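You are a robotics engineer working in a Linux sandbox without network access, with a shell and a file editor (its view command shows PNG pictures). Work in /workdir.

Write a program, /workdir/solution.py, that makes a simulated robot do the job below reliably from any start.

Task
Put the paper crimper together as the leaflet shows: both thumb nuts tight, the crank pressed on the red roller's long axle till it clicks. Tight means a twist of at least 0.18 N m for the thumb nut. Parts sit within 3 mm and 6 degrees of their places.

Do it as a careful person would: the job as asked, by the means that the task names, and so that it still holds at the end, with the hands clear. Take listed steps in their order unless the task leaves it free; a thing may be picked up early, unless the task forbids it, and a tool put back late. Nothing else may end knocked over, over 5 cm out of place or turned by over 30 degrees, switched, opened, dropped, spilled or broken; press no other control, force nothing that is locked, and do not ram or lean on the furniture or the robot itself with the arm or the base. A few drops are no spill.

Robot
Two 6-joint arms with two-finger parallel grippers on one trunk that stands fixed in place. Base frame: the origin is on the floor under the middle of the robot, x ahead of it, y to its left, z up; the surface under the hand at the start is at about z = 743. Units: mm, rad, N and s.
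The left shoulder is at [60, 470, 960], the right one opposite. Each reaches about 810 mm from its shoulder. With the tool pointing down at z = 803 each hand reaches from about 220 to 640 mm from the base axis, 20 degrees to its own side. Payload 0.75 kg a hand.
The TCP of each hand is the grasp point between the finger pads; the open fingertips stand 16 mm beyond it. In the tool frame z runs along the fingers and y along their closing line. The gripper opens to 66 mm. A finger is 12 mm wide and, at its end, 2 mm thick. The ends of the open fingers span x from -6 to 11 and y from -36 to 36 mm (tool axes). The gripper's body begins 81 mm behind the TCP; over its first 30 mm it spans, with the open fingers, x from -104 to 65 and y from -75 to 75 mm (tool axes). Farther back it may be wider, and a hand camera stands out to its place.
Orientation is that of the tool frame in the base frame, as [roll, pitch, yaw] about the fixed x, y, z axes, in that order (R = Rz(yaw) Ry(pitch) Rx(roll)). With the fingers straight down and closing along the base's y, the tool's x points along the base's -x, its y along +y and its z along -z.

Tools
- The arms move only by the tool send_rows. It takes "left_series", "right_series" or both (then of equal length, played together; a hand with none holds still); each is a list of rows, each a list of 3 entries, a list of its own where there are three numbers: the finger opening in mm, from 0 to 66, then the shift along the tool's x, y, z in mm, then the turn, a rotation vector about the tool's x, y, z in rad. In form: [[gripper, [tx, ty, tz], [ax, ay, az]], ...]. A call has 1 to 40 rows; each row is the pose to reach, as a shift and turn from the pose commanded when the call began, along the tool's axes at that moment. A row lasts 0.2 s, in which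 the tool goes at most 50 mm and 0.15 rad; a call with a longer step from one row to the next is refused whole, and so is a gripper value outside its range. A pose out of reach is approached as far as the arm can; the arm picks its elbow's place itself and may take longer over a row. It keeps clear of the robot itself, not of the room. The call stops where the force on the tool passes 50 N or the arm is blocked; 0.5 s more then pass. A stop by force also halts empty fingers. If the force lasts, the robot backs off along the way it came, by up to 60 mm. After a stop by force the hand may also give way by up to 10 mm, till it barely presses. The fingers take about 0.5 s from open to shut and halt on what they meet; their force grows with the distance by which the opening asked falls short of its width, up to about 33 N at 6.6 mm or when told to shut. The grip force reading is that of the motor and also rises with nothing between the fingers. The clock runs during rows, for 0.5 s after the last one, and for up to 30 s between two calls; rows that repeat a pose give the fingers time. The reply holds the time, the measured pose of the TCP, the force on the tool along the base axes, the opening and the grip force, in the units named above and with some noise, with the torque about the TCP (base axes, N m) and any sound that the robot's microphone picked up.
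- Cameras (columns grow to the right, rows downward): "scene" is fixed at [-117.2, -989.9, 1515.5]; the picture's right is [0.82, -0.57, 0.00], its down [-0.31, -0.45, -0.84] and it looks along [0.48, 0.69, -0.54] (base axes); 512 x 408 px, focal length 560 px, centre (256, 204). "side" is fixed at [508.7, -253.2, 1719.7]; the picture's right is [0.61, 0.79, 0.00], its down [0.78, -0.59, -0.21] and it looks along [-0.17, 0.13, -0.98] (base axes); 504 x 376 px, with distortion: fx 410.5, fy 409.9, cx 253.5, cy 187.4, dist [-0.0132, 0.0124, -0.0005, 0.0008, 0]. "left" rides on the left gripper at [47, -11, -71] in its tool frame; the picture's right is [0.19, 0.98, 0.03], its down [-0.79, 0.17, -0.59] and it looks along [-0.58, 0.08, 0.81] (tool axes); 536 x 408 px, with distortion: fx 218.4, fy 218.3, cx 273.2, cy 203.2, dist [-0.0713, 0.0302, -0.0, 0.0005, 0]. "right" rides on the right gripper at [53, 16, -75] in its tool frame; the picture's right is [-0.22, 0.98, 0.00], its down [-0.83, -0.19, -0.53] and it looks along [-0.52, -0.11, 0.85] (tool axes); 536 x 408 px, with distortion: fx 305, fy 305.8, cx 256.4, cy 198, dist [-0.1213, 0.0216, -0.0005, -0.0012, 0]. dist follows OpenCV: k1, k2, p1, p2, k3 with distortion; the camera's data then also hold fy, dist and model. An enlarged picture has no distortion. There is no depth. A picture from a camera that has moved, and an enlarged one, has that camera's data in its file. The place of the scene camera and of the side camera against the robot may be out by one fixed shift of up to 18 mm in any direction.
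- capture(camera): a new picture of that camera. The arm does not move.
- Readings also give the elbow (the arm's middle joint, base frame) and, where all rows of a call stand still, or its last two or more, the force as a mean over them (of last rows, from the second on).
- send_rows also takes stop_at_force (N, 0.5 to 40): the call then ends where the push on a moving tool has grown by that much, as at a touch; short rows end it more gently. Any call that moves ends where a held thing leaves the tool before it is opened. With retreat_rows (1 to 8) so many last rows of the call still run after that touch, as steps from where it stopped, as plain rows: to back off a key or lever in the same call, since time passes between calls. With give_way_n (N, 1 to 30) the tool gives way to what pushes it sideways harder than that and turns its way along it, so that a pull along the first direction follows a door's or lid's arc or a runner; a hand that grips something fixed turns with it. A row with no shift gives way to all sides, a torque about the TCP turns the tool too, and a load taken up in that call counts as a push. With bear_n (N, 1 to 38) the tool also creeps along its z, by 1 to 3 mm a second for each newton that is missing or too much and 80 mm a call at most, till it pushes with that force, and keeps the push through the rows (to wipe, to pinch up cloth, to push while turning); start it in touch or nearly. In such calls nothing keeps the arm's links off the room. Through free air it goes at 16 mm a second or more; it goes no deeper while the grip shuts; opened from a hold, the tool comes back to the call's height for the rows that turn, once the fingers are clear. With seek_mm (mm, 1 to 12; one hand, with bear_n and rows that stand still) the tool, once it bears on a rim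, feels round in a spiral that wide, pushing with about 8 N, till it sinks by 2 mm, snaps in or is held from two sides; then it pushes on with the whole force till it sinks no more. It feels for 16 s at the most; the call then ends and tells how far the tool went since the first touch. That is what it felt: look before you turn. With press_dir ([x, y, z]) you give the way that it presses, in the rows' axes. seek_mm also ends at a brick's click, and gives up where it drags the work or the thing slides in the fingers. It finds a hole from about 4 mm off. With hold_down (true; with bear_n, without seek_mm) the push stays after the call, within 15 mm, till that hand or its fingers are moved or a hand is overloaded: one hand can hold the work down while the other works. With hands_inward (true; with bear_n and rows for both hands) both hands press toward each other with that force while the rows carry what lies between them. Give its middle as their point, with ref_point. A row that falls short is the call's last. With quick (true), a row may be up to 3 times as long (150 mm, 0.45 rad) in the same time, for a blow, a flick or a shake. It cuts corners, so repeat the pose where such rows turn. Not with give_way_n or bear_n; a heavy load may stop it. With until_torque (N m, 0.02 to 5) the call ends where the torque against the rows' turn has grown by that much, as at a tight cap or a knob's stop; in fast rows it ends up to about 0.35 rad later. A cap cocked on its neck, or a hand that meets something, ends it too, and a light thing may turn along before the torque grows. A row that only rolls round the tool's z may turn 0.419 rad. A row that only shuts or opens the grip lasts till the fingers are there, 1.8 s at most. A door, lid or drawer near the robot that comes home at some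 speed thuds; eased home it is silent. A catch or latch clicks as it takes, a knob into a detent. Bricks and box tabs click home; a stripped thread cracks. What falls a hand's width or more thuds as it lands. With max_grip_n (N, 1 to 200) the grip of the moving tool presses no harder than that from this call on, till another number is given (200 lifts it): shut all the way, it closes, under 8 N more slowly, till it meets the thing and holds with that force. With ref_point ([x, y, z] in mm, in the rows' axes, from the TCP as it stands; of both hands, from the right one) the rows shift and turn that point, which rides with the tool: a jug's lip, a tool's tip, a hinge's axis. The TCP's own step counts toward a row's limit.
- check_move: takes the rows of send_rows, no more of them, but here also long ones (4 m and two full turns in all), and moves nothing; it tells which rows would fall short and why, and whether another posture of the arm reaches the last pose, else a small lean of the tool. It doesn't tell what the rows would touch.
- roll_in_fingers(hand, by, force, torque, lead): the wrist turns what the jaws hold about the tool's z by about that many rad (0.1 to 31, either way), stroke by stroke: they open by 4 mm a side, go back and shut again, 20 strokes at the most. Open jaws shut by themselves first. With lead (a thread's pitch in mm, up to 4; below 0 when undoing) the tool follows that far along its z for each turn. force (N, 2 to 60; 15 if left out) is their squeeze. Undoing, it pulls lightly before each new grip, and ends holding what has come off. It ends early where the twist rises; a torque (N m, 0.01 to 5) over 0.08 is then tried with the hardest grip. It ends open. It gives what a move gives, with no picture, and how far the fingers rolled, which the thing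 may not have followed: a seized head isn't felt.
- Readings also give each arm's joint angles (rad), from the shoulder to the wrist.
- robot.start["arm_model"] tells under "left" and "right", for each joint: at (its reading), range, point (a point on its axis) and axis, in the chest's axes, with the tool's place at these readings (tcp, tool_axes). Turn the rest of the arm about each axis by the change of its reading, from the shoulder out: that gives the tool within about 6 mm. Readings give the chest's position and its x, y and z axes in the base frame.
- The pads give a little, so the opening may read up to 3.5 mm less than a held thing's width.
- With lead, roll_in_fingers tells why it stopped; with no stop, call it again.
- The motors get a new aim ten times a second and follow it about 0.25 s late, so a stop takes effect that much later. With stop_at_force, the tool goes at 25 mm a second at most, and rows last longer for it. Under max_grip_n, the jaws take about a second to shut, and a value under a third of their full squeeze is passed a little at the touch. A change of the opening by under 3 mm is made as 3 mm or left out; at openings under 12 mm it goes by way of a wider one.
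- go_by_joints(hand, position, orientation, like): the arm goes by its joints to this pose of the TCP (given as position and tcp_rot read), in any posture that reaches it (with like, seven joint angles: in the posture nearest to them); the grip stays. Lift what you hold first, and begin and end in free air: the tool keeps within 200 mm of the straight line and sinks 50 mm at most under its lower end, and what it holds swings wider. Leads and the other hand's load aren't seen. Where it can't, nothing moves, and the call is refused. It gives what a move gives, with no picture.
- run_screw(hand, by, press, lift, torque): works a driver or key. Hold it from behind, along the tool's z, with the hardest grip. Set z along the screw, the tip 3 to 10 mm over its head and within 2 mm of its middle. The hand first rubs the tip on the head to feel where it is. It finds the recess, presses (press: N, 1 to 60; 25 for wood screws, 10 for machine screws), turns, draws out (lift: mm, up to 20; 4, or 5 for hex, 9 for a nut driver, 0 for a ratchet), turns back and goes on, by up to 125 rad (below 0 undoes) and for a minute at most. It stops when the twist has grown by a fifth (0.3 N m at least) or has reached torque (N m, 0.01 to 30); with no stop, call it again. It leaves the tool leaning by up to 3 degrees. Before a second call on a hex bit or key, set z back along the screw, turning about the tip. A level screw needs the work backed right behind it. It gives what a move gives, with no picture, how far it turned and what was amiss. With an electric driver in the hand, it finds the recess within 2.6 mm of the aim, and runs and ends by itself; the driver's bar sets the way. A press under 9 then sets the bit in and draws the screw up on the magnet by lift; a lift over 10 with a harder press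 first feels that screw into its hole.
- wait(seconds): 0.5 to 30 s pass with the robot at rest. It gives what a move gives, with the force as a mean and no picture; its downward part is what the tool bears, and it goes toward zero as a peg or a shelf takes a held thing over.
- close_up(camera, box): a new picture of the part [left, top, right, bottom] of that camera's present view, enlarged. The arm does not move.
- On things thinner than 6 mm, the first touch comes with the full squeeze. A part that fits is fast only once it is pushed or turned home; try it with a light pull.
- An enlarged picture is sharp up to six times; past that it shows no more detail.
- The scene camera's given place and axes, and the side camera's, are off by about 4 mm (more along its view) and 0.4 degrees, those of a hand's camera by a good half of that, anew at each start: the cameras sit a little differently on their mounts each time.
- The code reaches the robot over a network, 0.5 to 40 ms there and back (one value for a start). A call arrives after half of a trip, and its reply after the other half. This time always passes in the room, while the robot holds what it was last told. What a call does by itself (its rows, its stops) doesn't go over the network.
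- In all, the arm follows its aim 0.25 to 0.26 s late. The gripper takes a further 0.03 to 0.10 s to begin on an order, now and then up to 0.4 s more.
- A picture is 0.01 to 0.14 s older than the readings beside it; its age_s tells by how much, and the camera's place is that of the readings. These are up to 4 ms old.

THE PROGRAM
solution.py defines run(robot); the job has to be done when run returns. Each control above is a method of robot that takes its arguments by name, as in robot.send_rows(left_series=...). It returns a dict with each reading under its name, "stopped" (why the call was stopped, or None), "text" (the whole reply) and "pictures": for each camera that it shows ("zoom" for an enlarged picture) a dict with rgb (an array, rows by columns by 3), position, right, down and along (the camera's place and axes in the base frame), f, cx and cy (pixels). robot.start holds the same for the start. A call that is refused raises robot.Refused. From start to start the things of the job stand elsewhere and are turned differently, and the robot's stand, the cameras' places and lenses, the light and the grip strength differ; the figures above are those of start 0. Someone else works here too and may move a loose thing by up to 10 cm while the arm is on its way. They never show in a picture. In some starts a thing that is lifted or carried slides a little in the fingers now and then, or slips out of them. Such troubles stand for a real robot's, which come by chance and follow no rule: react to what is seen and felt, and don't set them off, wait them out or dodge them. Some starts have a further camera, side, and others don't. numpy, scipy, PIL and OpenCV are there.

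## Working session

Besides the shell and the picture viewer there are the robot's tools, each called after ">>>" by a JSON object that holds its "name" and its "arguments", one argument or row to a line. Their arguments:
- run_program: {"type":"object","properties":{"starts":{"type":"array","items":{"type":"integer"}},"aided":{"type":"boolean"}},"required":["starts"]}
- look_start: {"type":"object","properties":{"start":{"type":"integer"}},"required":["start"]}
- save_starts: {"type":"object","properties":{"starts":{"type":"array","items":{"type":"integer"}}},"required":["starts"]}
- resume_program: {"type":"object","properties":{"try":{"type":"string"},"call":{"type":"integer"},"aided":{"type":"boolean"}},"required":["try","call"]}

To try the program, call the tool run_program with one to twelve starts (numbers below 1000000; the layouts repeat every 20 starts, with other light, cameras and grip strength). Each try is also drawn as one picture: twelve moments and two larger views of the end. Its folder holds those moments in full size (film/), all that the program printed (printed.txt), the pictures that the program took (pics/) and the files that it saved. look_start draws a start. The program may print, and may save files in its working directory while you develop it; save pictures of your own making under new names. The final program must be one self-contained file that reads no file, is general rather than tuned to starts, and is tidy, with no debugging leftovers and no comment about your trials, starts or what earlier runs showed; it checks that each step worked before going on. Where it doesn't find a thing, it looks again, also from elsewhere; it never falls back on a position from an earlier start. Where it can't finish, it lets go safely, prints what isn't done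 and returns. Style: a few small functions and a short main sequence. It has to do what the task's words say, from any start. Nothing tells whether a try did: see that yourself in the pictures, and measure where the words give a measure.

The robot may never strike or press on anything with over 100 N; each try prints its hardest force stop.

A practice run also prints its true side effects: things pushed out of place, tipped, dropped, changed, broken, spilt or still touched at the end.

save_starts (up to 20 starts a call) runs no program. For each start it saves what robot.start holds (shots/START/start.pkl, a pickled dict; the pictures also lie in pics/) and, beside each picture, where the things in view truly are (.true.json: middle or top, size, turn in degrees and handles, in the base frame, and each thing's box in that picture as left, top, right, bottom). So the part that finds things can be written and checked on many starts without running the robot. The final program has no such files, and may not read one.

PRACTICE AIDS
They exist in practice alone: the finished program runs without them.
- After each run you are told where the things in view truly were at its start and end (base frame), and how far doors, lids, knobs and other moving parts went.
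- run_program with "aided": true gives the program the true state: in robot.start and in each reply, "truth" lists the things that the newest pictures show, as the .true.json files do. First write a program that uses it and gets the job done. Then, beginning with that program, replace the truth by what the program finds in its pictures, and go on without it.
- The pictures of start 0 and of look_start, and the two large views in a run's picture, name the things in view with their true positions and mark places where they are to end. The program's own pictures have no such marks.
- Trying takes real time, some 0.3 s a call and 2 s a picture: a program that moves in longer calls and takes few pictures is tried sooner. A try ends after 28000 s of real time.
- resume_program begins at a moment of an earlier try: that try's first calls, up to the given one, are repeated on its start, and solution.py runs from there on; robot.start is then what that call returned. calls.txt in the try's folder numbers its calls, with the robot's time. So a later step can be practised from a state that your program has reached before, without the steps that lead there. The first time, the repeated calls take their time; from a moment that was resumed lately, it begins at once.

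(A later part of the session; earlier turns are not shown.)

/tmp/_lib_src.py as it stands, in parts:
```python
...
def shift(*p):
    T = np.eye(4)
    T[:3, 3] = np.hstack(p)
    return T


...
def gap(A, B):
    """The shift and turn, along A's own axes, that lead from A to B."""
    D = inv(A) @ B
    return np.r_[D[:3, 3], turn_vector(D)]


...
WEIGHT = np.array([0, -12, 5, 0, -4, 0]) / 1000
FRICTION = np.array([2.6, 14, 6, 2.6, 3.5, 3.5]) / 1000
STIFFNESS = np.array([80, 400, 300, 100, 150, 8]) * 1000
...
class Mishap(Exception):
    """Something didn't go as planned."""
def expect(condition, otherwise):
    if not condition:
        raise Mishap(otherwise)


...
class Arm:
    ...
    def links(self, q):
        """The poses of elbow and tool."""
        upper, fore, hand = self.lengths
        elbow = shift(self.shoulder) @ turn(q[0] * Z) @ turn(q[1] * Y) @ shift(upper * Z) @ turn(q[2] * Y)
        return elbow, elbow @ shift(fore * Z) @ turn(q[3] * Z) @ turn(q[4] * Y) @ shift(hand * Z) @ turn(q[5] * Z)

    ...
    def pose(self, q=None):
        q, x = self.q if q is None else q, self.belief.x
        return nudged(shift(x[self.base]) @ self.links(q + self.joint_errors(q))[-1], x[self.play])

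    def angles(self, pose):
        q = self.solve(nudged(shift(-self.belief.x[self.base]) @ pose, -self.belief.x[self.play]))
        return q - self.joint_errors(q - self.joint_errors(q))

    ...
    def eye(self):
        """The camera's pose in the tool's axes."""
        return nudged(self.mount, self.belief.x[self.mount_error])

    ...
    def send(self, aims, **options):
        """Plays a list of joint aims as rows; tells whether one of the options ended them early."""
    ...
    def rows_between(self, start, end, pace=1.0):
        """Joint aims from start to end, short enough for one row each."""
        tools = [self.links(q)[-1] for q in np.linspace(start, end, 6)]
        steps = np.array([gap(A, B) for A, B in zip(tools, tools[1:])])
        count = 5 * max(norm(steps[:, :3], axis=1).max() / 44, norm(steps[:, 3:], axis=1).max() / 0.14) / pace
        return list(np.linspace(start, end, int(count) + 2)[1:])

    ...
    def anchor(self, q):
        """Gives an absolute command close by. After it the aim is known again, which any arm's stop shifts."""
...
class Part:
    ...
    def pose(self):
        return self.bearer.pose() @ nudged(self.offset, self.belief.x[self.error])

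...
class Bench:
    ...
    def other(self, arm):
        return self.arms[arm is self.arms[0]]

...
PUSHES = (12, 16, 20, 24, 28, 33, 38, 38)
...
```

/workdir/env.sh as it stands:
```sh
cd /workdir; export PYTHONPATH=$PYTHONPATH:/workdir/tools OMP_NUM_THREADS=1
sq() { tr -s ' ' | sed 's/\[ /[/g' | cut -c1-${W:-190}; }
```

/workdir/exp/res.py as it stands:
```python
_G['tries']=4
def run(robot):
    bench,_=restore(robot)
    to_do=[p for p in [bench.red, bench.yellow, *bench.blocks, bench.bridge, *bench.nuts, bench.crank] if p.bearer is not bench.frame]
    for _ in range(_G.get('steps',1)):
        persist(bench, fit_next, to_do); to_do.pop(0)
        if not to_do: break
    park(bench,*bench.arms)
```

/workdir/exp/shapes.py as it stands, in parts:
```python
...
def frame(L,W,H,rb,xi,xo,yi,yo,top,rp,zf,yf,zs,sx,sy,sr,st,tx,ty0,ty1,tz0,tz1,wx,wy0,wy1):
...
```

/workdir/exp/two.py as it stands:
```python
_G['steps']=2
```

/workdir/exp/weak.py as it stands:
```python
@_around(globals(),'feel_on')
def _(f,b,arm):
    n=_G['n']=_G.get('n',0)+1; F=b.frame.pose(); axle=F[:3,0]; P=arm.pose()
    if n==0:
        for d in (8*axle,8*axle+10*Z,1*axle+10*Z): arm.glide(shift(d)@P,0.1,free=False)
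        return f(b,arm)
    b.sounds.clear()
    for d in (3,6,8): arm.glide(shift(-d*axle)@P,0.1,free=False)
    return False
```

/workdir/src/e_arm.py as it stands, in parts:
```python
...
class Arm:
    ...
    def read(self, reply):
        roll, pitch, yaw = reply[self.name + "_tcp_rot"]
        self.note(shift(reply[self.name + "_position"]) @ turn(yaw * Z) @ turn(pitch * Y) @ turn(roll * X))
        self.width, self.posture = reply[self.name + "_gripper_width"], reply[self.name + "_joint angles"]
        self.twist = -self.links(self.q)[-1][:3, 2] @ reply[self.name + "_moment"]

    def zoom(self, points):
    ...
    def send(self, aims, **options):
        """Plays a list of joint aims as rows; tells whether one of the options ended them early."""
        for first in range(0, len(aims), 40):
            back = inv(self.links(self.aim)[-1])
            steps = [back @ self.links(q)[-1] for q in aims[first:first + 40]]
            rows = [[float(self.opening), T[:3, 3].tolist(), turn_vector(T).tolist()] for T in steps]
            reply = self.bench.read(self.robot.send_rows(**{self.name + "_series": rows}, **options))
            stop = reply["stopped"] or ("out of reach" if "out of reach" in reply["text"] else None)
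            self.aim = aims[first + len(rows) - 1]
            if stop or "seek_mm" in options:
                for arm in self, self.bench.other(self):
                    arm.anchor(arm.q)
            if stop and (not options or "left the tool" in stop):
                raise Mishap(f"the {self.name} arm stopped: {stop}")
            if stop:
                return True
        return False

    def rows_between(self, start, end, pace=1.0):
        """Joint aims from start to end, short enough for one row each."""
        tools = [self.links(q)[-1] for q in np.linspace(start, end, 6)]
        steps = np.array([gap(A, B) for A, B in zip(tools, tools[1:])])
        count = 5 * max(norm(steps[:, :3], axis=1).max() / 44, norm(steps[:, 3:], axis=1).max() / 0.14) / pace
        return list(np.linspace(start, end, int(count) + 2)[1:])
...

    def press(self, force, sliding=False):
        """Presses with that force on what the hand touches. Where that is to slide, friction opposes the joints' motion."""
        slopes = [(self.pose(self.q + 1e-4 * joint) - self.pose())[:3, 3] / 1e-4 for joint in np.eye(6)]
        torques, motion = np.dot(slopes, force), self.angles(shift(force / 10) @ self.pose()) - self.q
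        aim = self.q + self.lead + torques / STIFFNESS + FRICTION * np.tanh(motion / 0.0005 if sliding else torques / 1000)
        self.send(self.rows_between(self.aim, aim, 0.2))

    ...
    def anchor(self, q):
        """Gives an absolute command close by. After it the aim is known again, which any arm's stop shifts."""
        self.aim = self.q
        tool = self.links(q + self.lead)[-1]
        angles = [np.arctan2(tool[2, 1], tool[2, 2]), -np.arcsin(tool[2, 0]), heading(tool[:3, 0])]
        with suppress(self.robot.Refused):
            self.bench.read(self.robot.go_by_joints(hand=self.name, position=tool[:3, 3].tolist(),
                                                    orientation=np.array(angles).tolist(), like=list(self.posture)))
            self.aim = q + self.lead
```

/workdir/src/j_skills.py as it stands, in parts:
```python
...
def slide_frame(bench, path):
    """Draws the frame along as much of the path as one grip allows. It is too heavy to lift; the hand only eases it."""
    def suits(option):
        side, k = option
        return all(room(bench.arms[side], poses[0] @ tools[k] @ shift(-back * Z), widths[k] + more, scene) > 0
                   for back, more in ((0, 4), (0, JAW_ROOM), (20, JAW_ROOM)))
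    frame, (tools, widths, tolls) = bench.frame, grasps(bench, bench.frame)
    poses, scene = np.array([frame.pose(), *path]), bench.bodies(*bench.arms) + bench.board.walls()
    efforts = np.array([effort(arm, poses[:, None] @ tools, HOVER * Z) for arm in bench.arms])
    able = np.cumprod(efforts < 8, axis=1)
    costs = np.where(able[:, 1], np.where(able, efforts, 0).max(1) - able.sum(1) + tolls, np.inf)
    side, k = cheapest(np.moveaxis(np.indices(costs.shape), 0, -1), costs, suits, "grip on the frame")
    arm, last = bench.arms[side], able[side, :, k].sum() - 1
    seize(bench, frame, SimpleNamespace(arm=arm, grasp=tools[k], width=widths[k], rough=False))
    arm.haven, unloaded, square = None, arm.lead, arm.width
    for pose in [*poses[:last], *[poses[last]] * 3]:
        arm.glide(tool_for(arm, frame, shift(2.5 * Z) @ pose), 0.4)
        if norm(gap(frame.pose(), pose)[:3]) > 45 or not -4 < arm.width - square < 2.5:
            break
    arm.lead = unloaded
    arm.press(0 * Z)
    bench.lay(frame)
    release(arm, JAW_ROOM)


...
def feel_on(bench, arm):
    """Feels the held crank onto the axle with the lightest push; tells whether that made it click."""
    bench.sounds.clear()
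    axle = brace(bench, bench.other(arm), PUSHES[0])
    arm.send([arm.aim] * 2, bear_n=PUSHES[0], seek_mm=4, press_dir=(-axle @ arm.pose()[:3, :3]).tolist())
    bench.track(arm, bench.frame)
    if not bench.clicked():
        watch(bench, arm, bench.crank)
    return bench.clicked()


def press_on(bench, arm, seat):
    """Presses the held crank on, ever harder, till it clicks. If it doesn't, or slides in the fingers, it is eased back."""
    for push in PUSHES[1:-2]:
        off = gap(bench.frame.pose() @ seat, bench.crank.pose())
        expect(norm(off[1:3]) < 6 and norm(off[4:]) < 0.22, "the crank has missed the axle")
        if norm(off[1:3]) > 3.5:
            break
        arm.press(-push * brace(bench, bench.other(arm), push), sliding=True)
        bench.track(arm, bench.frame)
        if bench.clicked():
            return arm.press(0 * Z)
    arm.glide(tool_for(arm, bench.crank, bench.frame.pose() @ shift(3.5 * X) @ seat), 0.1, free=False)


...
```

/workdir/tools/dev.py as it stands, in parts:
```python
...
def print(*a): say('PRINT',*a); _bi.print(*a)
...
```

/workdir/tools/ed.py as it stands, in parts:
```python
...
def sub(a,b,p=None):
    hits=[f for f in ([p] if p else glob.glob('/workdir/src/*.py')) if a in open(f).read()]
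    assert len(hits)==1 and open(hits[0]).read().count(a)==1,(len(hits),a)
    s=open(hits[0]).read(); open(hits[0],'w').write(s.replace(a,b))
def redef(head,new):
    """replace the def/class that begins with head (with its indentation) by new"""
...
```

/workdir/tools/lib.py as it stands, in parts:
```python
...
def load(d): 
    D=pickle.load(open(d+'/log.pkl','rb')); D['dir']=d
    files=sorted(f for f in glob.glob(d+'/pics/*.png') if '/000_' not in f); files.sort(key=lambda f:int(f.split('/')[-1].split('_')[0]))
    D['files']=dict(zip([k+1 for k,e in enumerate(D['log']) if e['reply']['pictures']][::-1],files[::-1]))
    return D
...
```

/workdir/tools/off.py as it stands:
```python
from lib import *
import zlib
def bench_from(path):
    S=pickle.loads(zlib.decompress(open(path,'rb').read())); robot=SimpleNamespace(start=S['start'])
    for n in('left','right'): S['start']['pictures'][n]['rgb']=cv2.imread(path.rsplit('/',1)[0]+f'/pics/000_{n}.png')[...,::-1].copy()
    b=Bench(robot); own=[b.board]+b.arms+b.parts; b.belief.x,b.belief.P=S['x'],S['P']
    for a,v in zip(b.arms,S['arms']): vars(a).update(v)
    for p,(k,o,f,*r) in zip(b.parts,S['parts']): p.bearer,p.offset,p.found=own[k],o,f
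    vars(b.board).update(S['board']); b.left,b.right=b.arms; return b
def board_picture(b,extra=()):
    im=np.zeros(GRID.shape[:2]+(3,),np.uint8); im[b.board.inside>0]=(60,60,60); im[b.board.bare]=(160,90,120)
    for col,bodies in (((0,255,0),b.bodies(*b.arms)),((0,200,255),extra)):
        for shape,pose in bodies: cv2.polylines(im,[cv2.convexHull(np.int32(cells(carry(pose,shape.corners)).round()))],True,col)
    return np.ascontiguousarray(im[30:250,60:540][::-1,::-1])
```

```bash
. /workdir/env.sh; cd /workdir; cat src/i_planning.py; cat tools/ed.py
```

```text
# ---------------------------------------------------------------------------------------------------- planning

JAW_ROOM, SEAT_ROOM, HOVER = 14.0, 6.0, 45.0
REGRASP = 6.0
TOLERANCE = (4, 4, 4, 0.1, 0.1, 0.1)
YAW_STEPS, STRIDE = 24, 5
HOLD_DOWN, HUB_END = np.array([-35, 0, BRIDGE_TOP, 1]), np.array([99, 0, RED_Z])
PUSHES = (12, 16, 20, 24, 28, 33, 38, 38)


def grasps(bench, part):
    """Tool poses against the part, with the widths that they grip and their tolls."""
    kind, found = part.kind, []
    for (point, axis, width, toll), angle, flip in itertools.product(kind.holds, around(36), around(2)):
        tool = shift(bench.scale() * np.array(point)) @ swing(Y, axis) @ turn(angle * Y) @ turn(flip * Z)
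        if min(tool[:3, 2] @ face for face in kind.faces) < -0.6:
            camera_ahead = tool[0, 0] * kind.way[0] < 0
            found.append((tool @ shift(-2.5, 0, kind.depth - FINGERTIP[0]), bench.scale() * width, toll + 3 * camera_ahead))
    return [np.array(column) for column in zip(*found)]


def free_seats(bench, part):
    """The part's seats in the frame. Twins have theirs on opposite sides, and either may take either."""
    twins = bench.twins(part)
    taken = [twin.offset[0, 3] for twin in twins if twin.bearer is bench.frame]
    seats = [side @ placed(seat, bench.scale() * seat[:3, 3]) for side in turned(np.eye(4), Z, 1 + len(twins)) for seat in part.kind.seats]
    return np.array([seat for seat in seats if all(x * seat[0, 3] < 0 for x in taken)])


def free_places(bench, part):
    """Poses in which the part can be set down on the board, within easy reach of either arm or of both."""
    anchors = [(300, y, 0) for y in (-110, 0, 110)] + [(x, side * y, 0) for x, y in ((320, 330), (470, 220)) for side in (-1, 1)]
    free, found = np.minimum(bench.free_room(part), bench.board.inside - 12), []
    points = GRID[::STRIDE, ::STRIDE][free[::STRIDE, ::STRIDE] > 25]
    expect(len(points), "there is no room on the board")
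    for yaw, face in itertools.product(around(12), part.kind.faces):
        pose = turn(yaw * Z) @ face_up(face)
        rooms = lookup(free, points[:, None] + carry(pose, part.shape.dots[::10])).min(1)
        costs = norm(points[:, None] - anchors, axis=2) + 50 * np.maximum(25 - rooms, 0)[:, None]
        found += [bench.resting(part, placed(pose, point)) for point in points[np.unique(costs.argmin(0))]]
    return np.array(found)


def effort(arm, tools, lifts):
    """How awkward it is to work at these tool poses, coming in against lifts. The arm pushes poorly round its waist."""
    hover = tools.copy()
    hover[..., :3, 3] += lifts
    sideways = (unit(np.cross(Z, tools[..., :3, 3] - arm.shoulder)) * unit(lifts)).sum(-1)
    return 0.6 * arm.strain(tools) + 0.2 * (arm.strain(hover) + arm.strain(tools @ shift(-HOVER * Z))) + (sideways / 0.25) ** 2


def fingertips(tools, widths):
    """The four corners of the fingertips, for each tool pose with its opening."""
    corners = [[(x, side * width / 2, FINGERTIP[0], 1) for x in FINGERTIP[1] for side in (-1, 1)] for width in widths]
    return (corners @ np.swapaxes(tools, -1, -2))[..., :3]


def footing(bench, part, poses, tools, widths):
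    """The cost of where the open fingertips come down: not into the board, and rather not on anything unknown."""
    tips = fingertips(poses[:, None] @ tools, np.add(widths, JAW_ROOM))
    board = bench.board.pose()[2, 3]
    lowest = min(board, carry(bench.sized(part.pose()), part.shape.corners)[:, 2].min())
    unknown = (lookup(bench.free_room(part), tips) < 4) & (tips[..., 2] < board + 10)
    snagged = (norm(tips[..., None, :] - bench.board.snags, axis=-1) < 5).sum((-1, -2))
    height = (tips[..., 2] - np.where(lookup(bench.board.inside, tips) > 0, board, lowest)).min(-1)
    return np.where(height < -2, np.inf, np.maximum(1 - height, 0) ** 2 + 2 * unknown.any(-1) + 4 * snagged)


def crowding(arm, tool, width, lift, scene):
    """The cost of the room that is left round a hand which comes in against lift and leaves backward."""
    least = FAR
    for there in [shift(d * unit(lift)) @ tool for d in (0, 10, 5, 20, 40)] + [tool @ shift(-d * Z) for d in (10, 25, HOVER)]:
        least = min(least, room(arm, there, width, scene))
        if least < 0:
            return np.inf
    return (max(0, 8 - least) / 4) ** 2


def easiest_chain(costs, count):
    """The links (pose, grip) by which a part gets from the first pose to a seat; the poses from count on are seats."""
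    value = np.where(np.arange(len(costs)) < count, np.inf, 0)
    for _ in range(5):
        holding = (costs + value[:, None]).min(0)
        value[1:count] = (costs[1:count] + holding).min(1) + REGRASP
    expect(np.isfinite(costs[0] + holding).any(), "no hand can take the part to its seat")
    links, at = [], 0
    while at < count:
        grip = (costs[at] + holding).argmin()
        links += [(at, grip), ((costs[:, grip] + value).argmin(), grip)]
        at = links[-1][0]
    return links


def plan(bench, part):
    """The first move on the part's easiest way to its seat: straight there, or to a place where it can be gripped anew."""
    tools, widths, tolls = grasps(bench, part)
    rests, seats, frame = np.array([part.pose(), *free_places(bench, part)]), free_seats(bench, part), bench.frame.pose()
    poses, count = np.vstack([rests, frame @ seats]), len(rests)
    lifts = np.array([HOVER * Z] * count + [frame[:3, :3] @ part.kind.way * (part.kind.entry + HOVER)] * len(seats))
    extras = tolls + np.vstack([footing(bench, part, rests, tools, widths), [np.where(tolls < ROUGH, 0, np.inf)] * len(seats)])
    costs = np.hstack([effort(arm, poses[:, None] @ tools, lifts[:, None]) + extras for arm in bench.arms])
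    scene, checked = bench.bodies(part, *bench.arms) + bench.board.walls(), np.zeros(costs.shape, bool)
    hands = np.tile((poses[:, None] @ tools @ (7, 31, 53, 1))[..., :3], (1, 2, 1))
    while True:
        links = easiest_chain(costs, count)
        for at, grip in [link for link in links if not checked[link]][:1]:
            (side, k), alike = divmod(grip, len(tools)), abs(hands - hands[at, grip]).max(-1) < 0.01
            width = widths[k] + JAW_ROOM * (at < count if at else part.bearer is bench.board)
            costs[alike] += crowding(bench.arms[side], poses[at] @ tools[k], width, lifts[at], scene)
            checked |= alike
            break
        else:
            goal, (side, k) = links[1][0], divmod(links[1][1], len(tools))
            return SimpleNamespace(arm=bench.arms[side], grasp=tools[k], width=widths[k], rough=tolls[k] >= ROUGH,
                                   place=poses[goal], seat=seats[goal - count] if goal >= count else None)


def fitting_cost(bench, frames, part):
    """How awkward it is to fit a part, for each of these poses of the frame."""
    kind, costs = part.kind, []
    seat = bench.scale() * kind.seats[0][:3, 3] * ((-1, -1, 1) if part in (bench.blocks[1], bench.nuts[1]) else 1)
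    leaning = [shift(seat) @ swing(Z, np.array([x, y, 1])) @ turn(np.pi * Y) @ shift(-10 * Z) for x, y in itertools.product(*kind.leans)]
    tools = frames[:, None] @ np.array([tool for T in leaning for tool in turned(T, Z, 2)])
    for arm in bench.arms:
        cost = effort(arm, tools, (frames[:, None, :3, :3] @ kind.way) * (kind.entry + HOVER)).min(1)
        if kind not in (BLOCK, NUT) and norm((part.pose()[:3, 3] - arm.shoulder)[:2]) > 600:
            cost += REGRASP * (1 + 3 * part.setbacks) * (arm is not bench.arm_for(part.pose()[:3, 3]))
        if kind is CRANK:
            stretch = norm((frames @ HOLD_DOWN)[:, :2] - bench.other(arm).shoulder[:2], axis=1) - 600
            overhang = -lookup(bench.board.inside, (frames @ (140, 0, 0, 1))[:, :3])
            cost += (np.maximum(stretch, 0) / 40) ** 2 + (np.maximum(overhang, 0) / 25) ** 2
        costs.append(cost)
    return np.minimum(*costs)


def blocking_cost(bench, frames, part):
    """How much the frame would be in the way of the hand that fetches a part; toward far things a hand has to lean."""
    place = part.pose()[:3, 3]
    inward = (bench.arm_for(place).shoulder - place) * (1, 1, 0)
    lean = np.clip(norm(inward) - 560, 0, 130)
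    hand = inv(frames) @ np.r_[place + 0.6 * lean * unit(inward), 1]
    apart = np.hypot(np.maximum(abs(hand[:, 0]) - UPRIGHT_X, 0), hand[:, 1])
    return (np.maximum(70 + 30 * part.setbacks + 0.55 * lean - apart, 0) / 20) ** 2 * (part.bearer is bench.board)


def frame_tolls(bench):
    """The toll on passing through each pose (row, column, yaw) of a coarse grid, by how near the frame comes to things."""
    free, tolls = np.uint8(np.minimum(bench.free_room(bench.frame, overhang=25), 255)), []
    offsets = CELL * np.moveaxis(np.mgrid[-40:41, -40:41, 0:1], 0, -1)[:, :, 0] / bench.scale()
    for yaw in around(YAW_STEPS // 2, np.pi):
        foot = np.uint8((abs(carry(turn(-yaw * Z), offsets)) <= FRAME.shape.corners.max(0)).all(-1))
        rooms = cv2.erode(free, foot)[::STRIDE, ::STRIDE].astype(float)
        tolls.append((np.maximum(18 - rooms, 0) / 18) ** 2 + 25 * (rooms == 0))
    return np.stack(tolls * 2, -1)


def frame_path(bench, parts):
    """Poses by which to slide the frame to where the first of these parts can be fitted, and the others if may be."""
    def costs(frames):
        each = [fitting_cost(bench, frames, part) + blocking_cost(bench, frames, part) for part in parts]
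        return np.minimum(each[0], 50) + sum(np.minimum(cost, 12) for cost in each[1:])

    def pose(cell):
        return bench.board.pose() @ shift(GRID[STRIDE * cell[0], STRIDE * cell[1]]) @ turn(around(YAW_STEPS)[cell[2]] * Z)
    now, tolls = bench.frame.pose(), frame_tolls(bench)
    ends = np.full(tolls.shape, 1000.0)
    firm = tolls < 0.5
    ends[firm] = costs(np.reshape([pose(cell) for cell in np.argwhere(firm)], (-1, 4, 4))) + 10 * tolls[firm]
    steps = np.moveaxis(np.mgrid[-1:2, -1:2, -1:2], 0, -1)
    lengths, value = norm(steps * (0.08, 0.08, 0.15), axis=-1), ends
    for _ in range(50):
        value = np.minimum(ends, tolls + ndimage.grey_erosion(value, structure=-lengths, mode="wrap") + 0.01)
    cell = np.r_[cells(now[:3, 3])[::-1] / STRIDE, heading(now[:3, 0]) / around(YAW_STEPS)[1]]
    cell, path = tuple(cell.round().astype(int) % value.shape), []
    worthwhile = value[cell] - tolls[cell] + 3 < costs(now[None])[0]
    while worthwhile and value[cell] < ends[cell]:
        neighbours = (cell + steps.reshape(-1, 3)) % value.shape
        cell = tuple(neighbours[(value[tuple(neighbours.T)] + lengths.ravel()).argmin()])
        path.append(pose(cell))
    return path
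import glob
def sub(a,b,p=None):
    hits=[f for f in ([p] if p else glob.glob('/workdir/src/*.py')) if a in open(f).read()]
    assert len(hits)==1 and open(hits[0]).read().count(a)==1,(len(hits),a)
    s=open(hits[0]).read(); open(hits[0],'w').write(s.replace(a,b))
def redef(head,new):
    """replace the def/class that begins with head (with its indentation) by new"""
    hits=[f for f in glob.glob('/workdir/src/*.py') if '\n'+head in open(f).read()]; assert len(hits)==1,(head,hits)
    L=open(hits[0]).read().split('\n'); I=[k for k,l in enumerate(L) if l.startswith(head)]; assert len(I)==1,head
    i=I[0]; ind=len(head)-len(head.lstrip()); j=i+1
    while j<len(L) and (not L[j].strip() or len(L[j])-len(L[j].lstrip())>ind): j+=1
    if new:
        while not L[j-1].strip(): j-=1
    open(hits[0],'w').write('\n'.join(L[:i]+(new.strip('\n').split('\n') if new else [])+L[j:]))
```

```bash
. /workdir/env.sh; cd /workdir; for s in 268 256 271 244 270; do echo == $s; tools/ev 40 $s | cut -c1-150 | grep -B2 -A2 Trouble; done
```

```text
== 268
[116] SLID [364 -96] 120
[126] PLAN red roller left [370 282.1 766.4] lean [-0.7 -19.5] [19.5 31.5] seat [364 -97]
[193] PRINT Trouble: the red roller doesn't go in
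[225] PLAN red roller right [448.3 -13 766.1] lean [-0.1 -9.9] [-9.9 22.8] seat [365 -98]
[277] PLAN yellow roller left [460.4 278.1 766.9] lean [0.6 19.5] [19.5 -11.1] seat [365 -99]
== 256
[539] PLAN second nut right [424.3 -387.3 748.8] lean [-9.5 2.3] [8.6 -4.9] seat [270 -93]
[693] PLAN crank right [433.4 -1.9 751.3] lean [5.5 -28] [28.5 24.7] seat [242 -236]
[705] PRINT Trouble: the fingers don't get round the crank
[720] PLAN crank left [432.9 -1.7 751.3] lean [-3.7 19.1] [0 19.5] place [325 138]
[740] SLIDE [265 -157] -107 to [375 -188] 120 9
== 271
[555] PLAN second nut right [361.9 -226.8 746.6] lean [0 -0] [0 0] seat [382 -120]
[708] PLAN crank left [503.4 250 747.9] lean [15.4 24] [28.5 -12.8] seat [324 12]
[720] PRINT Trouble: the fingers don't get round the crank
[737] PLAN crank left [502.5 249.8 747.8] lean [-10.3 -16.5] [0 -19.5] place [500 225]
[762] PLAN crank left [500 225.3 748] lean [0.2 28.5] [28.5 -12.8] seat [324 12]
== 244
[292] PLAN second block left [563.8 -1.4 753.4] lean [-32 18] [0 36.6] seat [336 46]
[296] MISSED False second block by left ['0.09/1.00', '0.10/1.00', '0.07/1.00']
[296] PRINT Trouble: the second block isn't where it was
[308] MISSED False second block by right ['0.07/1.00', '0.09/1.00', '0.09/1.00']
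[311] MISSED False second block by right ['0.11/1.00', '0.11/1.00', '0.10/1.00']
== 270
[229] PLAN yellow roller right [422.7 -0.4 758.1] lean [-10.3 -5.9] [0 -0] seat [423 -203]
[231] MISSED False yellow roller by right ['0.03/0.82', '0.05/0.77', '0.06/0.81']
[231] PRINT Trouble: the yellow roller isn't where it was
[243] MISSED False yellow roller by right ['0.03/0.92', '0.06/0.90', '0.05/0.90']
[246] MISSED False yellow roller by right ['0.03/1.00', '0.05/1.00', '0.04/1.00']
```

```bash
. /workdir/env.sh; cd /workdir; W=200 tools/lg 40 256 693 705; W=200 tools/lg 40 271 708 720;  W=200 tools/lg 40 273 433 445; W=200 tools/lg 40 268 140 175
```

```text
[693] saw crank met 0.60 shown 1.00 chi 2 off [0.3 -0.9 1.3 0.4 0.8 -0.1]
[693] PLAN crank right [433.4 -1.9 751.3] up [-0. 0. 1.] w 16.7 lean [5.5 -28.] [28.5 24.7] seat [242. -236.]
[695] saw crank met 0.72 shown 1.00 chi 2 off [-0.4 -0.1 0.5 -0. 0.8 0.2]
[696] glide [-0.2 1.3 -0. -0.2 -0.2 0.6] [-6. -6. 3.]
[697] saw crank met 0.72 shown 1.00 chi 1 off [0.2 0.1 0.2 -0.3 0.8 0.5]
[698] glide [-0.1 -0.9 -0.6 0.3 0.2 -0.1] [-7. -6. 3.]
[699] glide [1.1 -0.9 -0.3 0.1 0. -0.2] [-6. -7. 3.]
[700] glide [2.4 1.2 4.2 0.5 -0.2 -0.1] [-5. -7. 6.]
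[701] glide [2.5 1.5 4.2 0.5 -0.2 -0.] [1. -0. 6.]
[702] glide [2.5 1.5 4.1 0.6 -0.4 -0.2] [2. 1. 6.]
[703] glide [2.4 1.4 4. 0.7 -0.4 -0.2] [3. 2. 9.]
[704] glide [2.3 1.3 4. 0.6 -0.3 -0.1] [-1. -1. 8.]
[705] glide [2.2 1.1 3.9 0.5 -0.3 -0.1] [4. 3. 11.]
[705] PRINT Trouble: the fingers don't get round the crank
[708] saw crank met 0.58 shown 1.00 chi 1 off [-0.3 -0. -0.9 -0.3 0.6 0.2]
[708] PLAN crank left [503.4 250. 747.9] up [-0. -0. 1.] w 17.4 lean [15.4 24.] [28.5 -12.8] seat [324. 12.]
[710] saw crank met 0.59 shown 1.00 chi 3 off [-1.2 0.1 -1.4 0.2 0.3 0.2]
[711] glide [0.8 -0. -1.5 0.1 -0. -0.3] [1. 0. 4.]
[712] saw crank met 0.61 shown 1.00 chi 3 off [-0.8 0.2 -0.9 0.2 0.2 0.1]
[713] glide [-0.1 -0.2 -0.4 0. 0.1 0.1] [8. -2. -2.]
[714] glide [0.8 0.9 0.6 -0.2 -0.3 0.2] [-6. 2. 3.]
[715] glide [1.6 0.9 3.9 -0. -0.3 0.4] [-11. 4. 10.]
[716] glide [1.5 0.8 3.8 -0. -0.2 0.3] [-8. 2. 7.]
[717] glide [1.9 0.7 3.7 -0.3 -0.1 0.6] [-6. 4. 14.]
[718] glide [2.1 0.4 3.6 -0.1 -0.1 0.6] [-11. 6. 15.]
[719] glide [2.1 0.4 3.5 0. -0.2 0.6] [-2. 2. 13.]
[720] glide [1.9 0.1 3.5 -0.1 -0.1 0.4] [-3. 2. 16.]
[720] PRINT Trouble: the fingers don't get round the crank
[433] saw bridge met 0.89 shown 0.96 chi 1 off [0.4 1.9 5.8 -0.2 0. 0.]
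[433] PLAN bridge right [577.8 -179.9 754.7] up [0. -0. 1.] w 39.1 lean [2.3 -10.] [9.9 -0.] seat [428. -175.]
[435] saw bridge met 0.88 shown 0.82 chi 0 off [0.1 -0.3 0.1 0.2 0.2 -0.2]
[436] glide [1. 0.7 0.6 0.4 -0.2 -0.1] [-1. -1. 2.]
[437] saw bridge met 0.86 shown 0.81 chi 2 off [0.2 0.2 0.3 0.2 0.1 -0.]
[438] glide [0.1 -0.1 -0.5 0.1 -0.1 0.1] [-12. -6. 2.]
[439] glide [-0.7 -0.5 -0.2 -0.2 0.2 -0.] [-10. -4. 2.]
[440] glide [-2.8 -1.3 -3.2 -0.4 0.9 -0.] [-11. -5. 3.]
[441] glide [-0.9 -0.1 -3.7 0. 0. 0.3] [15. 7. -4.]
[442] glide [-0.3 -0.2 -1.7 -0.1 0.1 -0.] [2. 1. -4.]
[443] glide [-1.2 -0.8 -1.5 -0.1 0.2 -0.1] [8. 4. -4.]
[444] glide [0.6 -0. 1.9 -0. -0.2 0.2] [-11. -6. 2.]
[445] glide [2.3 1.2 3.3 0.4 -0.4 0.] [2. 0. 3.]
[445] PRINT Trouble: the fingers don't get round the bridge
[140] saw frame met 0.83 shown 0.83 chi 1 off [-0.3 -0.8 -0.4 -0.1 -0.1 -0.1]
[141] glide [-0.4 0.1 -4.7 0.3 0.2 -0.] [5. -19. -3.]
[142] glide [0. 0.1 -0.4 -0.1 0. -0.1] [2. -5. 0.]
[143] saw red roller met 0.70 shown 0.91 chi 1 off [-2.7 -0.1 0.2 -0.2 -2.7 -0.1]
[144] saw frame met 0.73 shown 0.32 chi 2 off [0. -0.3 -0. -0.1 -0.1 -0.]
[145] saw red roller met 0.71 shown 0.78 chi 2 off [2.2 0.1 -2.3 -7.7 -0.3 0.1]
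[146] glide [-0.5 -0.3 -2.9 0.1 0.2 -0.1] [5. -18. -4.]
[147] glide [0.5 -0.3 1.8 -0.3 -0.1 -0.1] [1. -4. -0.]
[148] glide [0.1 -1.1 5.2 -0.5 -0.2 -0.2] [-1. 3. 0.]
[149] glide [-0.5 -0. 3.4 -0.4 -0.1 -0.1] [-1. 3. 1.]
[150] saw frame met 0.75 shown 0.62 chi 1 off [0.5 0.1 -0.5 0.1 -0. -0.]
[151] saw red roller met 0.79 shown 0.67 chi 1 off [-1. -0. 2.1 1. 1. -0.1]
[152] glide [-0.2 0.6 3.9 -0.3 -0.1 -0.2] [-4. 14. -1.]
[153] saw frame met 0.76 shown 0.65 chi 0 off [0.1 -0. -0.2 -0.1 0. 0.1]
[154] saw red roller met 0.83 shown 0.60 chi 1 off [-1.5 -0.4 1.9 0.8 0.4 0.2]
[155] glide [0.3 -0.3 5.5 -0.5 -0.2 -0.] [-2. 8. 0.]
[156] glide [-0. -1.1 9.1 -0.9 -0.2 0.2] [-4. 5. 4.]
[157] glide [0. 1. -1.1 0.2 -0. -0.2] [-0. -0. -6.]
[158] saw frame met 0.77 shown 0.67 chi 3 off [-1. 0.4 -0.1 -0.1 -0. 0.4]
[159] saw red roller met 0.71 shown 0.84 chi 2 off [-2.5 -0.7 2.5 -0.7 -0.1 -0.]
[160] glide [-0.1 0.2 0.1 -0.1 -0.1 0.1] [1. -5. -0.]
[161] glide [-0.2 0.4 3.1 -0. -0. -0.] [-2. 9. -0.]
[162] glide [-0.2 -0. 4.1 -0.6 -0.1 0.] [0. -1. 0.]
[163] glide [0.6 -0.2 6.8 -1. -0.1 0.4] [-4. 10. 1.]
[164] saw frame met 0.76 shown 0.63 chi 0 off [0.2 -0.2 -0.3 -0. -0. 0.]
[165] saw red roller met 0.74 shown 0.74 chi 1 off [-1.9 -0.1 2.7 0.1 1.4 0.]
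[166] glide [-1. 1.2 -1.8 0.2 0.2 -0.3] [-3. 11. -2.]
[167] saw frame met 0.78 shown 0.65 chi 0 off [0.1 -0.1 0. -0. -0. -0.]
[168] saw red roller met 0.70 shown 0.82 chi 1 off [-2.1 -0.4 2.2 -0.8 -0.2 0.]
[169] glide [-0.6 0.3 -0.7 0.2 0.2 -0.4] [6. -17. -5.]
[170] glide [0.9 -1.5 4.7 -0.6 -0.2 -0.2] [-3. 10. -1.]
[171] glide [0.7 -1.1 5. -0.7 -0.4 -0.2] [1. -2. 0.]
[172] saw frame met 0.78 shown 0.63 chi 0 off [0.1 -0.1 -0.2 -0.1 -0. 0.1]
[173] saw red roller met 0.74 shown 0.75 chi 1 off [-2. -0. 2.4 -1.5 0.6 0.1]
[174] glide [0. -0.5 6.1 -0.4 -0.3 -0.2] [-2. 10. -1.]
[175] saw frame met 0.77 shown 0.62 chi 0 off [0.1 -0.1 0. 0. -0. -0.1]
```

```bash
. /workdir/env.sh; cd /workdir; cp -r src src_040; python - <<'E'
import sys; sys.path+=['tools']
from ed import *
sub('''        self.twist = -self.links(self.q)[-1][:3, 2] @ reply[self.name + "_moment"]
''','''        self.force = reply[self.name + "_force"]
        self.twist = -self.links(self.q)[-1][:3, 2] @ reply[self.name + "_moment"]
''')
sub('''            if stop or "seek_mm" in options:
                for arm in self, self.bench.other(self):
                    arm.anchor(arm.q)
            if stop and (not options or "left the tool" in stop):
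                raise Mishap(f"the {self.name} arm stopped: {stop}")
            if stop:
                return True
        return False
''','''            if stop:
                meant = options and "left the tool" not in stop
                self.lead = self.lead if meant else WEIGHT
                for arm in self, self.bench.other(self):
                    arm.anchor()
                expect(meant, f"the {self.name} arm stopped: {stop}")
                return True
        return False
''')
redef('    def press(self','''
    def torques(self, force):
        return np.array([(self.pose(self.q + 1e-4 * joint) - self.pose())[:3, 3] @ force / 1e-4 for joint in np.eye(6)])

    def press(self, force, sliding=False):
        """Presses with that force on what the hand touches. Where that is to slide, friction opposes the joints' motion."""
        torques, motion = self.torques(force), self.angles(shift(force / 10) @ self.pose()) - self.q
        aim = self.q + self.lead + torques / STIFFNESS + FRICTION * np.tanh(motion / 0.0005 if sliding else torques / 1000)
        self.send(self.rows_between(self.aim, aim, 0.2))
''')
E
grep -n "anchor" src/*.py tools/*.py exp/res.py exp/two.py exp/weak.py; cat src/h_moving.py
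```

```text
src/e_arm.py:150:                    arm.anchor()
src/e_arm.py:215:    def anchor(self, q):
src/h_moving.py:48:        arm.anchor(arm.home)
src/i_planning.py:32:    anchors = [(300, y, 0) for y in (-110, 0, 110)] + [(x, side * y, 0) for x, y in ((320, 330), (470, 220)) for side in (-1, 1)]
src/i_planning.py:39:        costs = norm(points[:, None] - anchors, axis=2) + 50 * np.maximum(25 - rooms, 0)[:, None]
src/j_skills.py:349:    arm.anchor(arm.q)
tools/dev.py:133:@_around(Arm,'anchor')
tools/dev.py:136:    if q is not s.home: say('  anchor',_miss(s,A),'REFUSED'*bool(norm(s.aim-q-s.lead)>1e-9),np.round(_G['last'].get(s.name+'_force',0)))
# ------------------------------------------------------------------------------------------- moving and looking


def room(arm, tool, width, scene, load=()):
    """The room round an arm at that tool pose, and round its load (shapes with their poses against the tool)."""
    bodies = arm.bodies(tool, width) + [(shape, tool @ pose) for shape, pose in load]
    return min(clearance(body, scene) for body in bodies)


def route(bench, arm, goal):
    """The least room on the way to goal, and the joint angles to go by: raised as far as it takes to pass clear."""
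    held = bench.held_by(arm)
    load = [(part.shape, inv(arm.pose()) @ bench.sized(part.pose())) for part in held]
    scene = bench.bodies(arm, *held) + bench.board.walls() + [(TABLE, bench.board.pose())]
    width, best = max(arm.width, arm.opening), (-np.inf, None)
    for rises in sorted(itertools.product((0, 0.1, 0.22, 0.4), repeat=2), key=sum):
        stops = [q + rise * np.array([0, -1, 0, 0, 0.7, 0]) for q, rise in zip((arm.q, goal), rises)]
        stops = [np.minimum(q, (9, 9, 9, 9, max(end[4], 1.6), 9)) for q, end in zip(stops, (arm.q, goal))]
        path = [q for a, b in zip([arm.q] + stops, stops + [goal]) for q in arm.rows_between(a, b, 0.5)]
        tools, least = [arm.pose(q) for q in [arm.q] + path], FAR
        for tool in tools:
            from_ends = min(norm(gap(tool, end) * (1, 1, 1, 100, 100, 100)) for end in (tools[0], tools[-1]))
            least = min(least, room(arm, tool, width, scene, load) + max(0, 12 - 0.3 * from_ends))
            if least <= best[0] + 1:
                break
        else:
            best = least, [q for q, rise in zip(stops, rises) if rise] + [goal]
        if best[0] > 17:
            break
    return best


def travel(bench, arm, pose, alone=True):
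    """Takes the hand through free air to a pose, its haven for the work that follows; as a rule with the other arm parked."""
    if alone:
        park(bench, bench.other(arm))
    arm.haven = None
    arm.move(*route(bench, arm, arm.angles(pose))[1], pace=0.7 if bench.held_by(arm) else 1)
    arm.haven = pose


def park(bench, *arms):
    """Takes arms home, the one with the clearer way first."""
    away = [arm for arm in arms if norm(arm.q - arm.home) > 0.1]
    for arm in sorted(away, key=lambda arm: len(away) > 1 and -route(bench, arm, arm.home)[0]):
        arm.haven = None
        arm.move(*route(bench, arm, arm.home)[1])
        arm.anchor(arm.home)


def viewpoints(arm, target, distance):
    """Lines of sight to a target, as poses, and for each the tool poses that look along it past the fingertips."""
    eye = arm.mount[:3, 3]
    lens = inv(placed(swing(Z, unit(np.array([-28, -eye[1], 100]))), eye))
    sights = np.array([shift(target) @ turn(side * Z) @ turn((np.pi - slant) * Y) @ shift(-(distance + more) * Z)
                       for more in (0, 70, 160, 300) for slant in (0.1, 0.35, 0.6, 0.85, 1.1) for side in around(12)])
    return sights, sights[:, None] @ np.array(turned(np.eye(4), Z, 12)) @ lens


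def gaze(bench, arm, points, distance, slant, *but, busy=()):
    """Brings a camera to where it sees the points well, about at that slant, in another way than it looked lately.

    The other arm is parked, unless busy lists tool poses at which it is to work meanwhile.
    """
    other, offsets = bench.other(arm), points - points.mean(0)
    sights, tools = viewpoints(arm, points.mean(0), distance)
    things = bench.bodies(*bench.arms, *but) + bench.board.walls() + [(other.hand(other.width), tool) for tool in busy[:1]]
    costs = 5 * np.array([behind(things, eye, points).mean() for eye in sights[:, :3, 3]])
    costs += 4 * (np.arccos(-sights[:, 2, 2]) - slant) ** 2 + norm(sights[:, :3, 3] - points.mean(0), axis=1) / 120
    costs += 1.5 * ((sights[:, :3, 2] @ offsets.T) ** 2).sum(1) / (offsets ** 2).sum()
    costs = costs[:, None] + 0.4 * arm.strain(tools)
    for earlier in arm.gazes[-4:]:
        near = np.exp(-(norm(tools[..., :3, 3] - earlier[:3, 3], axis=-1) / (0.5 * distance)) ** 2)
        costs += near * (1.2 + 0.8 * tools[..., :3, 0] @ earlier[:3, 0]) * (0.3 if busy else 1)
    floor = bench.board.pose() @ shift((15 if bench.frame.found else 150) * Z)
    scene = bench.bodies(*bench.arms) + bench.board.walls() + [(TABLE, floor)]
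    scene += [body for tool in busy for body in [(ELBOW_ROOM, tool), *other.bodies(tool, OPEN)]]

    def suits(tool):
        return room(arm, tool, OPEN, scene) >= FAR and (not busy or route(bench, arm, arm.angles(tool))[0] > 17)
    arm.opening = OPEN
    arm.gazes.append(cheapest(tools, costs, suits, "place to look from"))
    travel(bench, arm, arm.gazes[-1], alone=not busy)


def cheapest(options, costs, suits, what):
    for k in zip(*np.unravel_index(np.argsort(costs, None), costs.shape)):
        if np.isfinite(costs[k]) and suits(options[k]):
            return options[k]
    raise Mishap(f"there is no {what}")


def look_at(bench, part, arm=None):
    """Looks at a part from a new side; tells whether it is about where it is believed to be."""
    arm = arm or bench.arm_for(part.pose()[:3, 3])
    points = carry(bench.sized(part.pose()), part.shape.dots[::8])
    gaze(bench, arm, points, 150 + 0.8 * part.shape.radius, 0.5 if part is bench.frame else 0.85, part)
    return bench.track(arm, part)


def scan(bench, arm, parts, heights, keen, spurned):
    """Takes in a camera's whole view: the bare board, and the parts that are missing. Higher up, they lie on the frame."""
    view = arm.zoom(WHOLE_VIEW)

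    def visible(among):
        found = among & view.holds(view.pixels(seen)) & (unit(arm.camera()[:3, 3] - points)[..., 2] > 0.72)
        found[found] = ~bench.cover(arm)(seen[found])
        return found
    for height in heights:
        points = carry(bench.board.pose(), GRID + height * Z)
        seen = carry(inv(bench.sized(arm.camera())), points)
        above = View({"rgb": sample(view.rgb, view.pixels(seen)) - 15, "f": 1, "cx": 0, "cy": 0})
        if height == heights[0]:
            bench.board.note(above, visible(True))
        zone = bench.board.inside > (-150 if keen else -50) if height == heights[0] else bench.aloft(None, points)
        zone &= np.all([norm((points - point)[..., :2], axis=-1) > 20 for point in spurned], axis=0)
        tried = set()
        for part in [part for part in parts if not part.found]:
            allowed = ndimage.binary_erosion(visible(zone), iterations=2)
            for cell in spots(above, part.kind.paint, part.kind.patch / CELL, allowed, 3) if allowed.any() else ():
                if not part.found and (part.kind, cell) not in tried:
                    tried.add((part.kind, cell))
                    found = bench.examine(arm, part, points[cell])
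                    if found.met > part.kind.proof - 0.06 * keen and found.shown > 0.65 - 0.2 * keen:
                        bench.adopt(arm, part, found)


def search(bench, parts, first=(), least_views=0, heights=(6,), spurned=()):
    """Looks over the board, beginning at the first points, until these parts are found, but not at the spurned points."""
    lookouts = [(x, side * y) for side in (1, -1) for x, y in ((330, 330), (500, 300), (500, 80), (330, 80))]
    for k, point in enumerate([*first, *lookouts * 3]):
        if k >= least_views and all(part.found for part in parts):
            return
        target = carry(bench.board.pose(), np.r_[point[:2], 0])
        arm = bench.arm_for(target)
        gaze(bench, arm, target + 40 * np.array([X, -X, Y, -Y]), 340, 0.2)
        scan(bench, arm, parts, heights, k >= len(first) + len(lookouts), spurned)
    missing = [part.name for part in parts if not part.found]
    expect(not missing, "not found: " + ", ".join(missing))


def survey(bench):
    """Finds all parts, and learns each arm's errors by looking at the frame from several sides."""
    park(bench, *bench.arms)
    for arm in bench.arms:
        arm.balance()
    calibrated = {arm: bench.calibrate(arm) for arm in bench.arms}
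    search(bench, [bench.frame], [(420, -60), (420, -280), (420, 60)])
    for arm in sorted(bench.arms, key=lambda arm: norm(arm.shoulder - bench.frame.pose()[:3, 3])):
        for _ in range(3):
            look_at(bench, bench.frame, arm)
            calibrated[arm] = calibrated[arm] or bench.calibrate(arm)
    bench.board.bare[:] = bench.board.table[:] = False
    search(bench, bench.parts, least_views=8)
```

```bash
. /workdir/env.sh; cd /workdir; python - <<'E'
import sys; sys.path+=['tools']
from ed import *
sub("arm.anchor()\n","arm.anchor(arm.q)\n")
sub('''After it the aim is known again, which any arm's stop shifts."""
        self.aim = self.q
''','''After it the aim is known again, which seeking and any arm's stop shift."""
        self.aim = self.q + WEIGHT - self.torques(self.force) / STIFFNESS
''')
sub('''    arm.send([arm.aim] * 2, bear_n=PUSHES[0], seek_mm=4, press_dir=(-axle @ arm.pose()[:3, :3]).tolist())
''','''    if not arm.send([arm.aim] * 2, bear_n=PUSHES[0], seek_mm=4, press_dir=(-axle @ arm.pose()[:3, :3]).tolist()):
        arm.anchor(arm.q)
''')
sub("        if norm(off[1:3]) > 3.5:\n","        if norm(off[1:3]) > 3.5 or norm(arm.force) > 38:\n")
sub('''        if norm(gap(frame.pose(), pose)[:3]) > 45 or not -4 < arm.width - square < 2.5:
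''','''        straining = abs((arm.lead - unloaded) * STIFFNESS).max() > 12000
        if straining or norm(gap(frame.pose(), pose)[:3]) > 45 or not -4 < arm.width - square < 2.5:
''')
E
cat > exp/t63.py <<'E'
# bend at seat vs. insertion attempts
import sys,re; sys.path+=['/workdir/tools']
from off import *
rows=[]
for r in sys.argv[1:]:
  for d in sorted(glob.glob(f'/workdir/runs/{int(r):03d}_start*/')):
    try: D=pickle.load(open(d+'log.pkl','rb'))
    except Exception: continue
    cur=None
    for c,e in enumerate(D['log'],1):
        m=e.get('move')
        if not m: continue
        held=[n for n,(T,b) in m['parts'].items() if b==m['arm'] and n!='frame']
        if held and 'frame' in m['parts']:
            G=inv(m['parts']['frame'][0])@m['parts'][held[0]][0]
            if abs(G[0,3])<130 and abs(G[1,3])<15:
                if cur is None: cur=[d[-13:-1],c,held[0],m['arm'],9,0]
                cur[4]=min(cur[4],m['q'][2]); cur[5]+=1
        elif cur and m['arm']==cur[3]: rows.append(cur); cur=None
for x in sorted(rows,key=lambda x:x[4])[:45]: print(x[0],x[1],x[2],x[3],round(x[4],2),x[5])
print(np.median([x[5] for x in rows]),len(rows))
E
python exp/t63.py 29 31 39 40
```

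```text
040_start278 829 crank left 0.2 7
040_start273 1014 crank left 0.26 13
029_start190 850 crank left 0.26 8
040_start270 758 crank left 0.27 7
029_start190 1012 crank left 0.27 8
040_start268 287 yellow roller left 0.36 11
029_start188 197 yellow roller left 0.38 12
040_start273 928 crank left 0.41 14
040_start268 136 red roller left 0.44 31
039_start259 389 bridge right 0.45 12
040_start273 858 crank left 0.45 7
031_start214 190 yellow roller left 0.46 11
031_start218 885 crank left 0.46 7
029_start188 146 red roller left 0.46 14
039_start248 127 red roller left 0.47 34
039_start248 224 red roller left 0.48 14
031_start200 177 yellow roller left 0.49 11
031_start214 139 red roller left 0.51 14
039_start245 184 yellow roller left 0.51 11
040_start271 186 red roller left 0.53 14
029_start185 270 yellow roller left 0.54 16
031_start210 226 yellow roller left 0.54 13
031_start238 945 crank left 0.54 6
029_start182 183 yellow roller left 0.55 12
040_start265 348 second block left 0.56 12
031_start217 298 second block right 0.57 10
039_start242 177 red roller left 0.58 12
031_start219 513 second nut right 0.58 8
029_start187 177 yellow roller left 0.58 10
031_start217 345 bridge right 0.6 11
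039_start248 465 first nut left 0.6 8
039_start241 392 bridge right 0.61 10
040_start268 484 first nut left 0.61 8
029_start187 125 red roller left 0.61 14
031_start215 198 yellow roller left 0.61 11
029_start188 394 first nut left 0.62 9
039_start245 131 red roller left 0.62 16
031_start210 176 red roller left 0.62 13
039_start241 181 yellow roller left 0.63 10
039_start247 276 second block right 0.63 35
039_start242 256 yellow roller left 0.63 26
031_start217 149 red roller left 0.64 14
029_start182 130 red roller left 0.64 16
031_start217 201 yellow roller left 0.64 11
029_start180 191 yellow roller left 0.64 11
10.0 339
```

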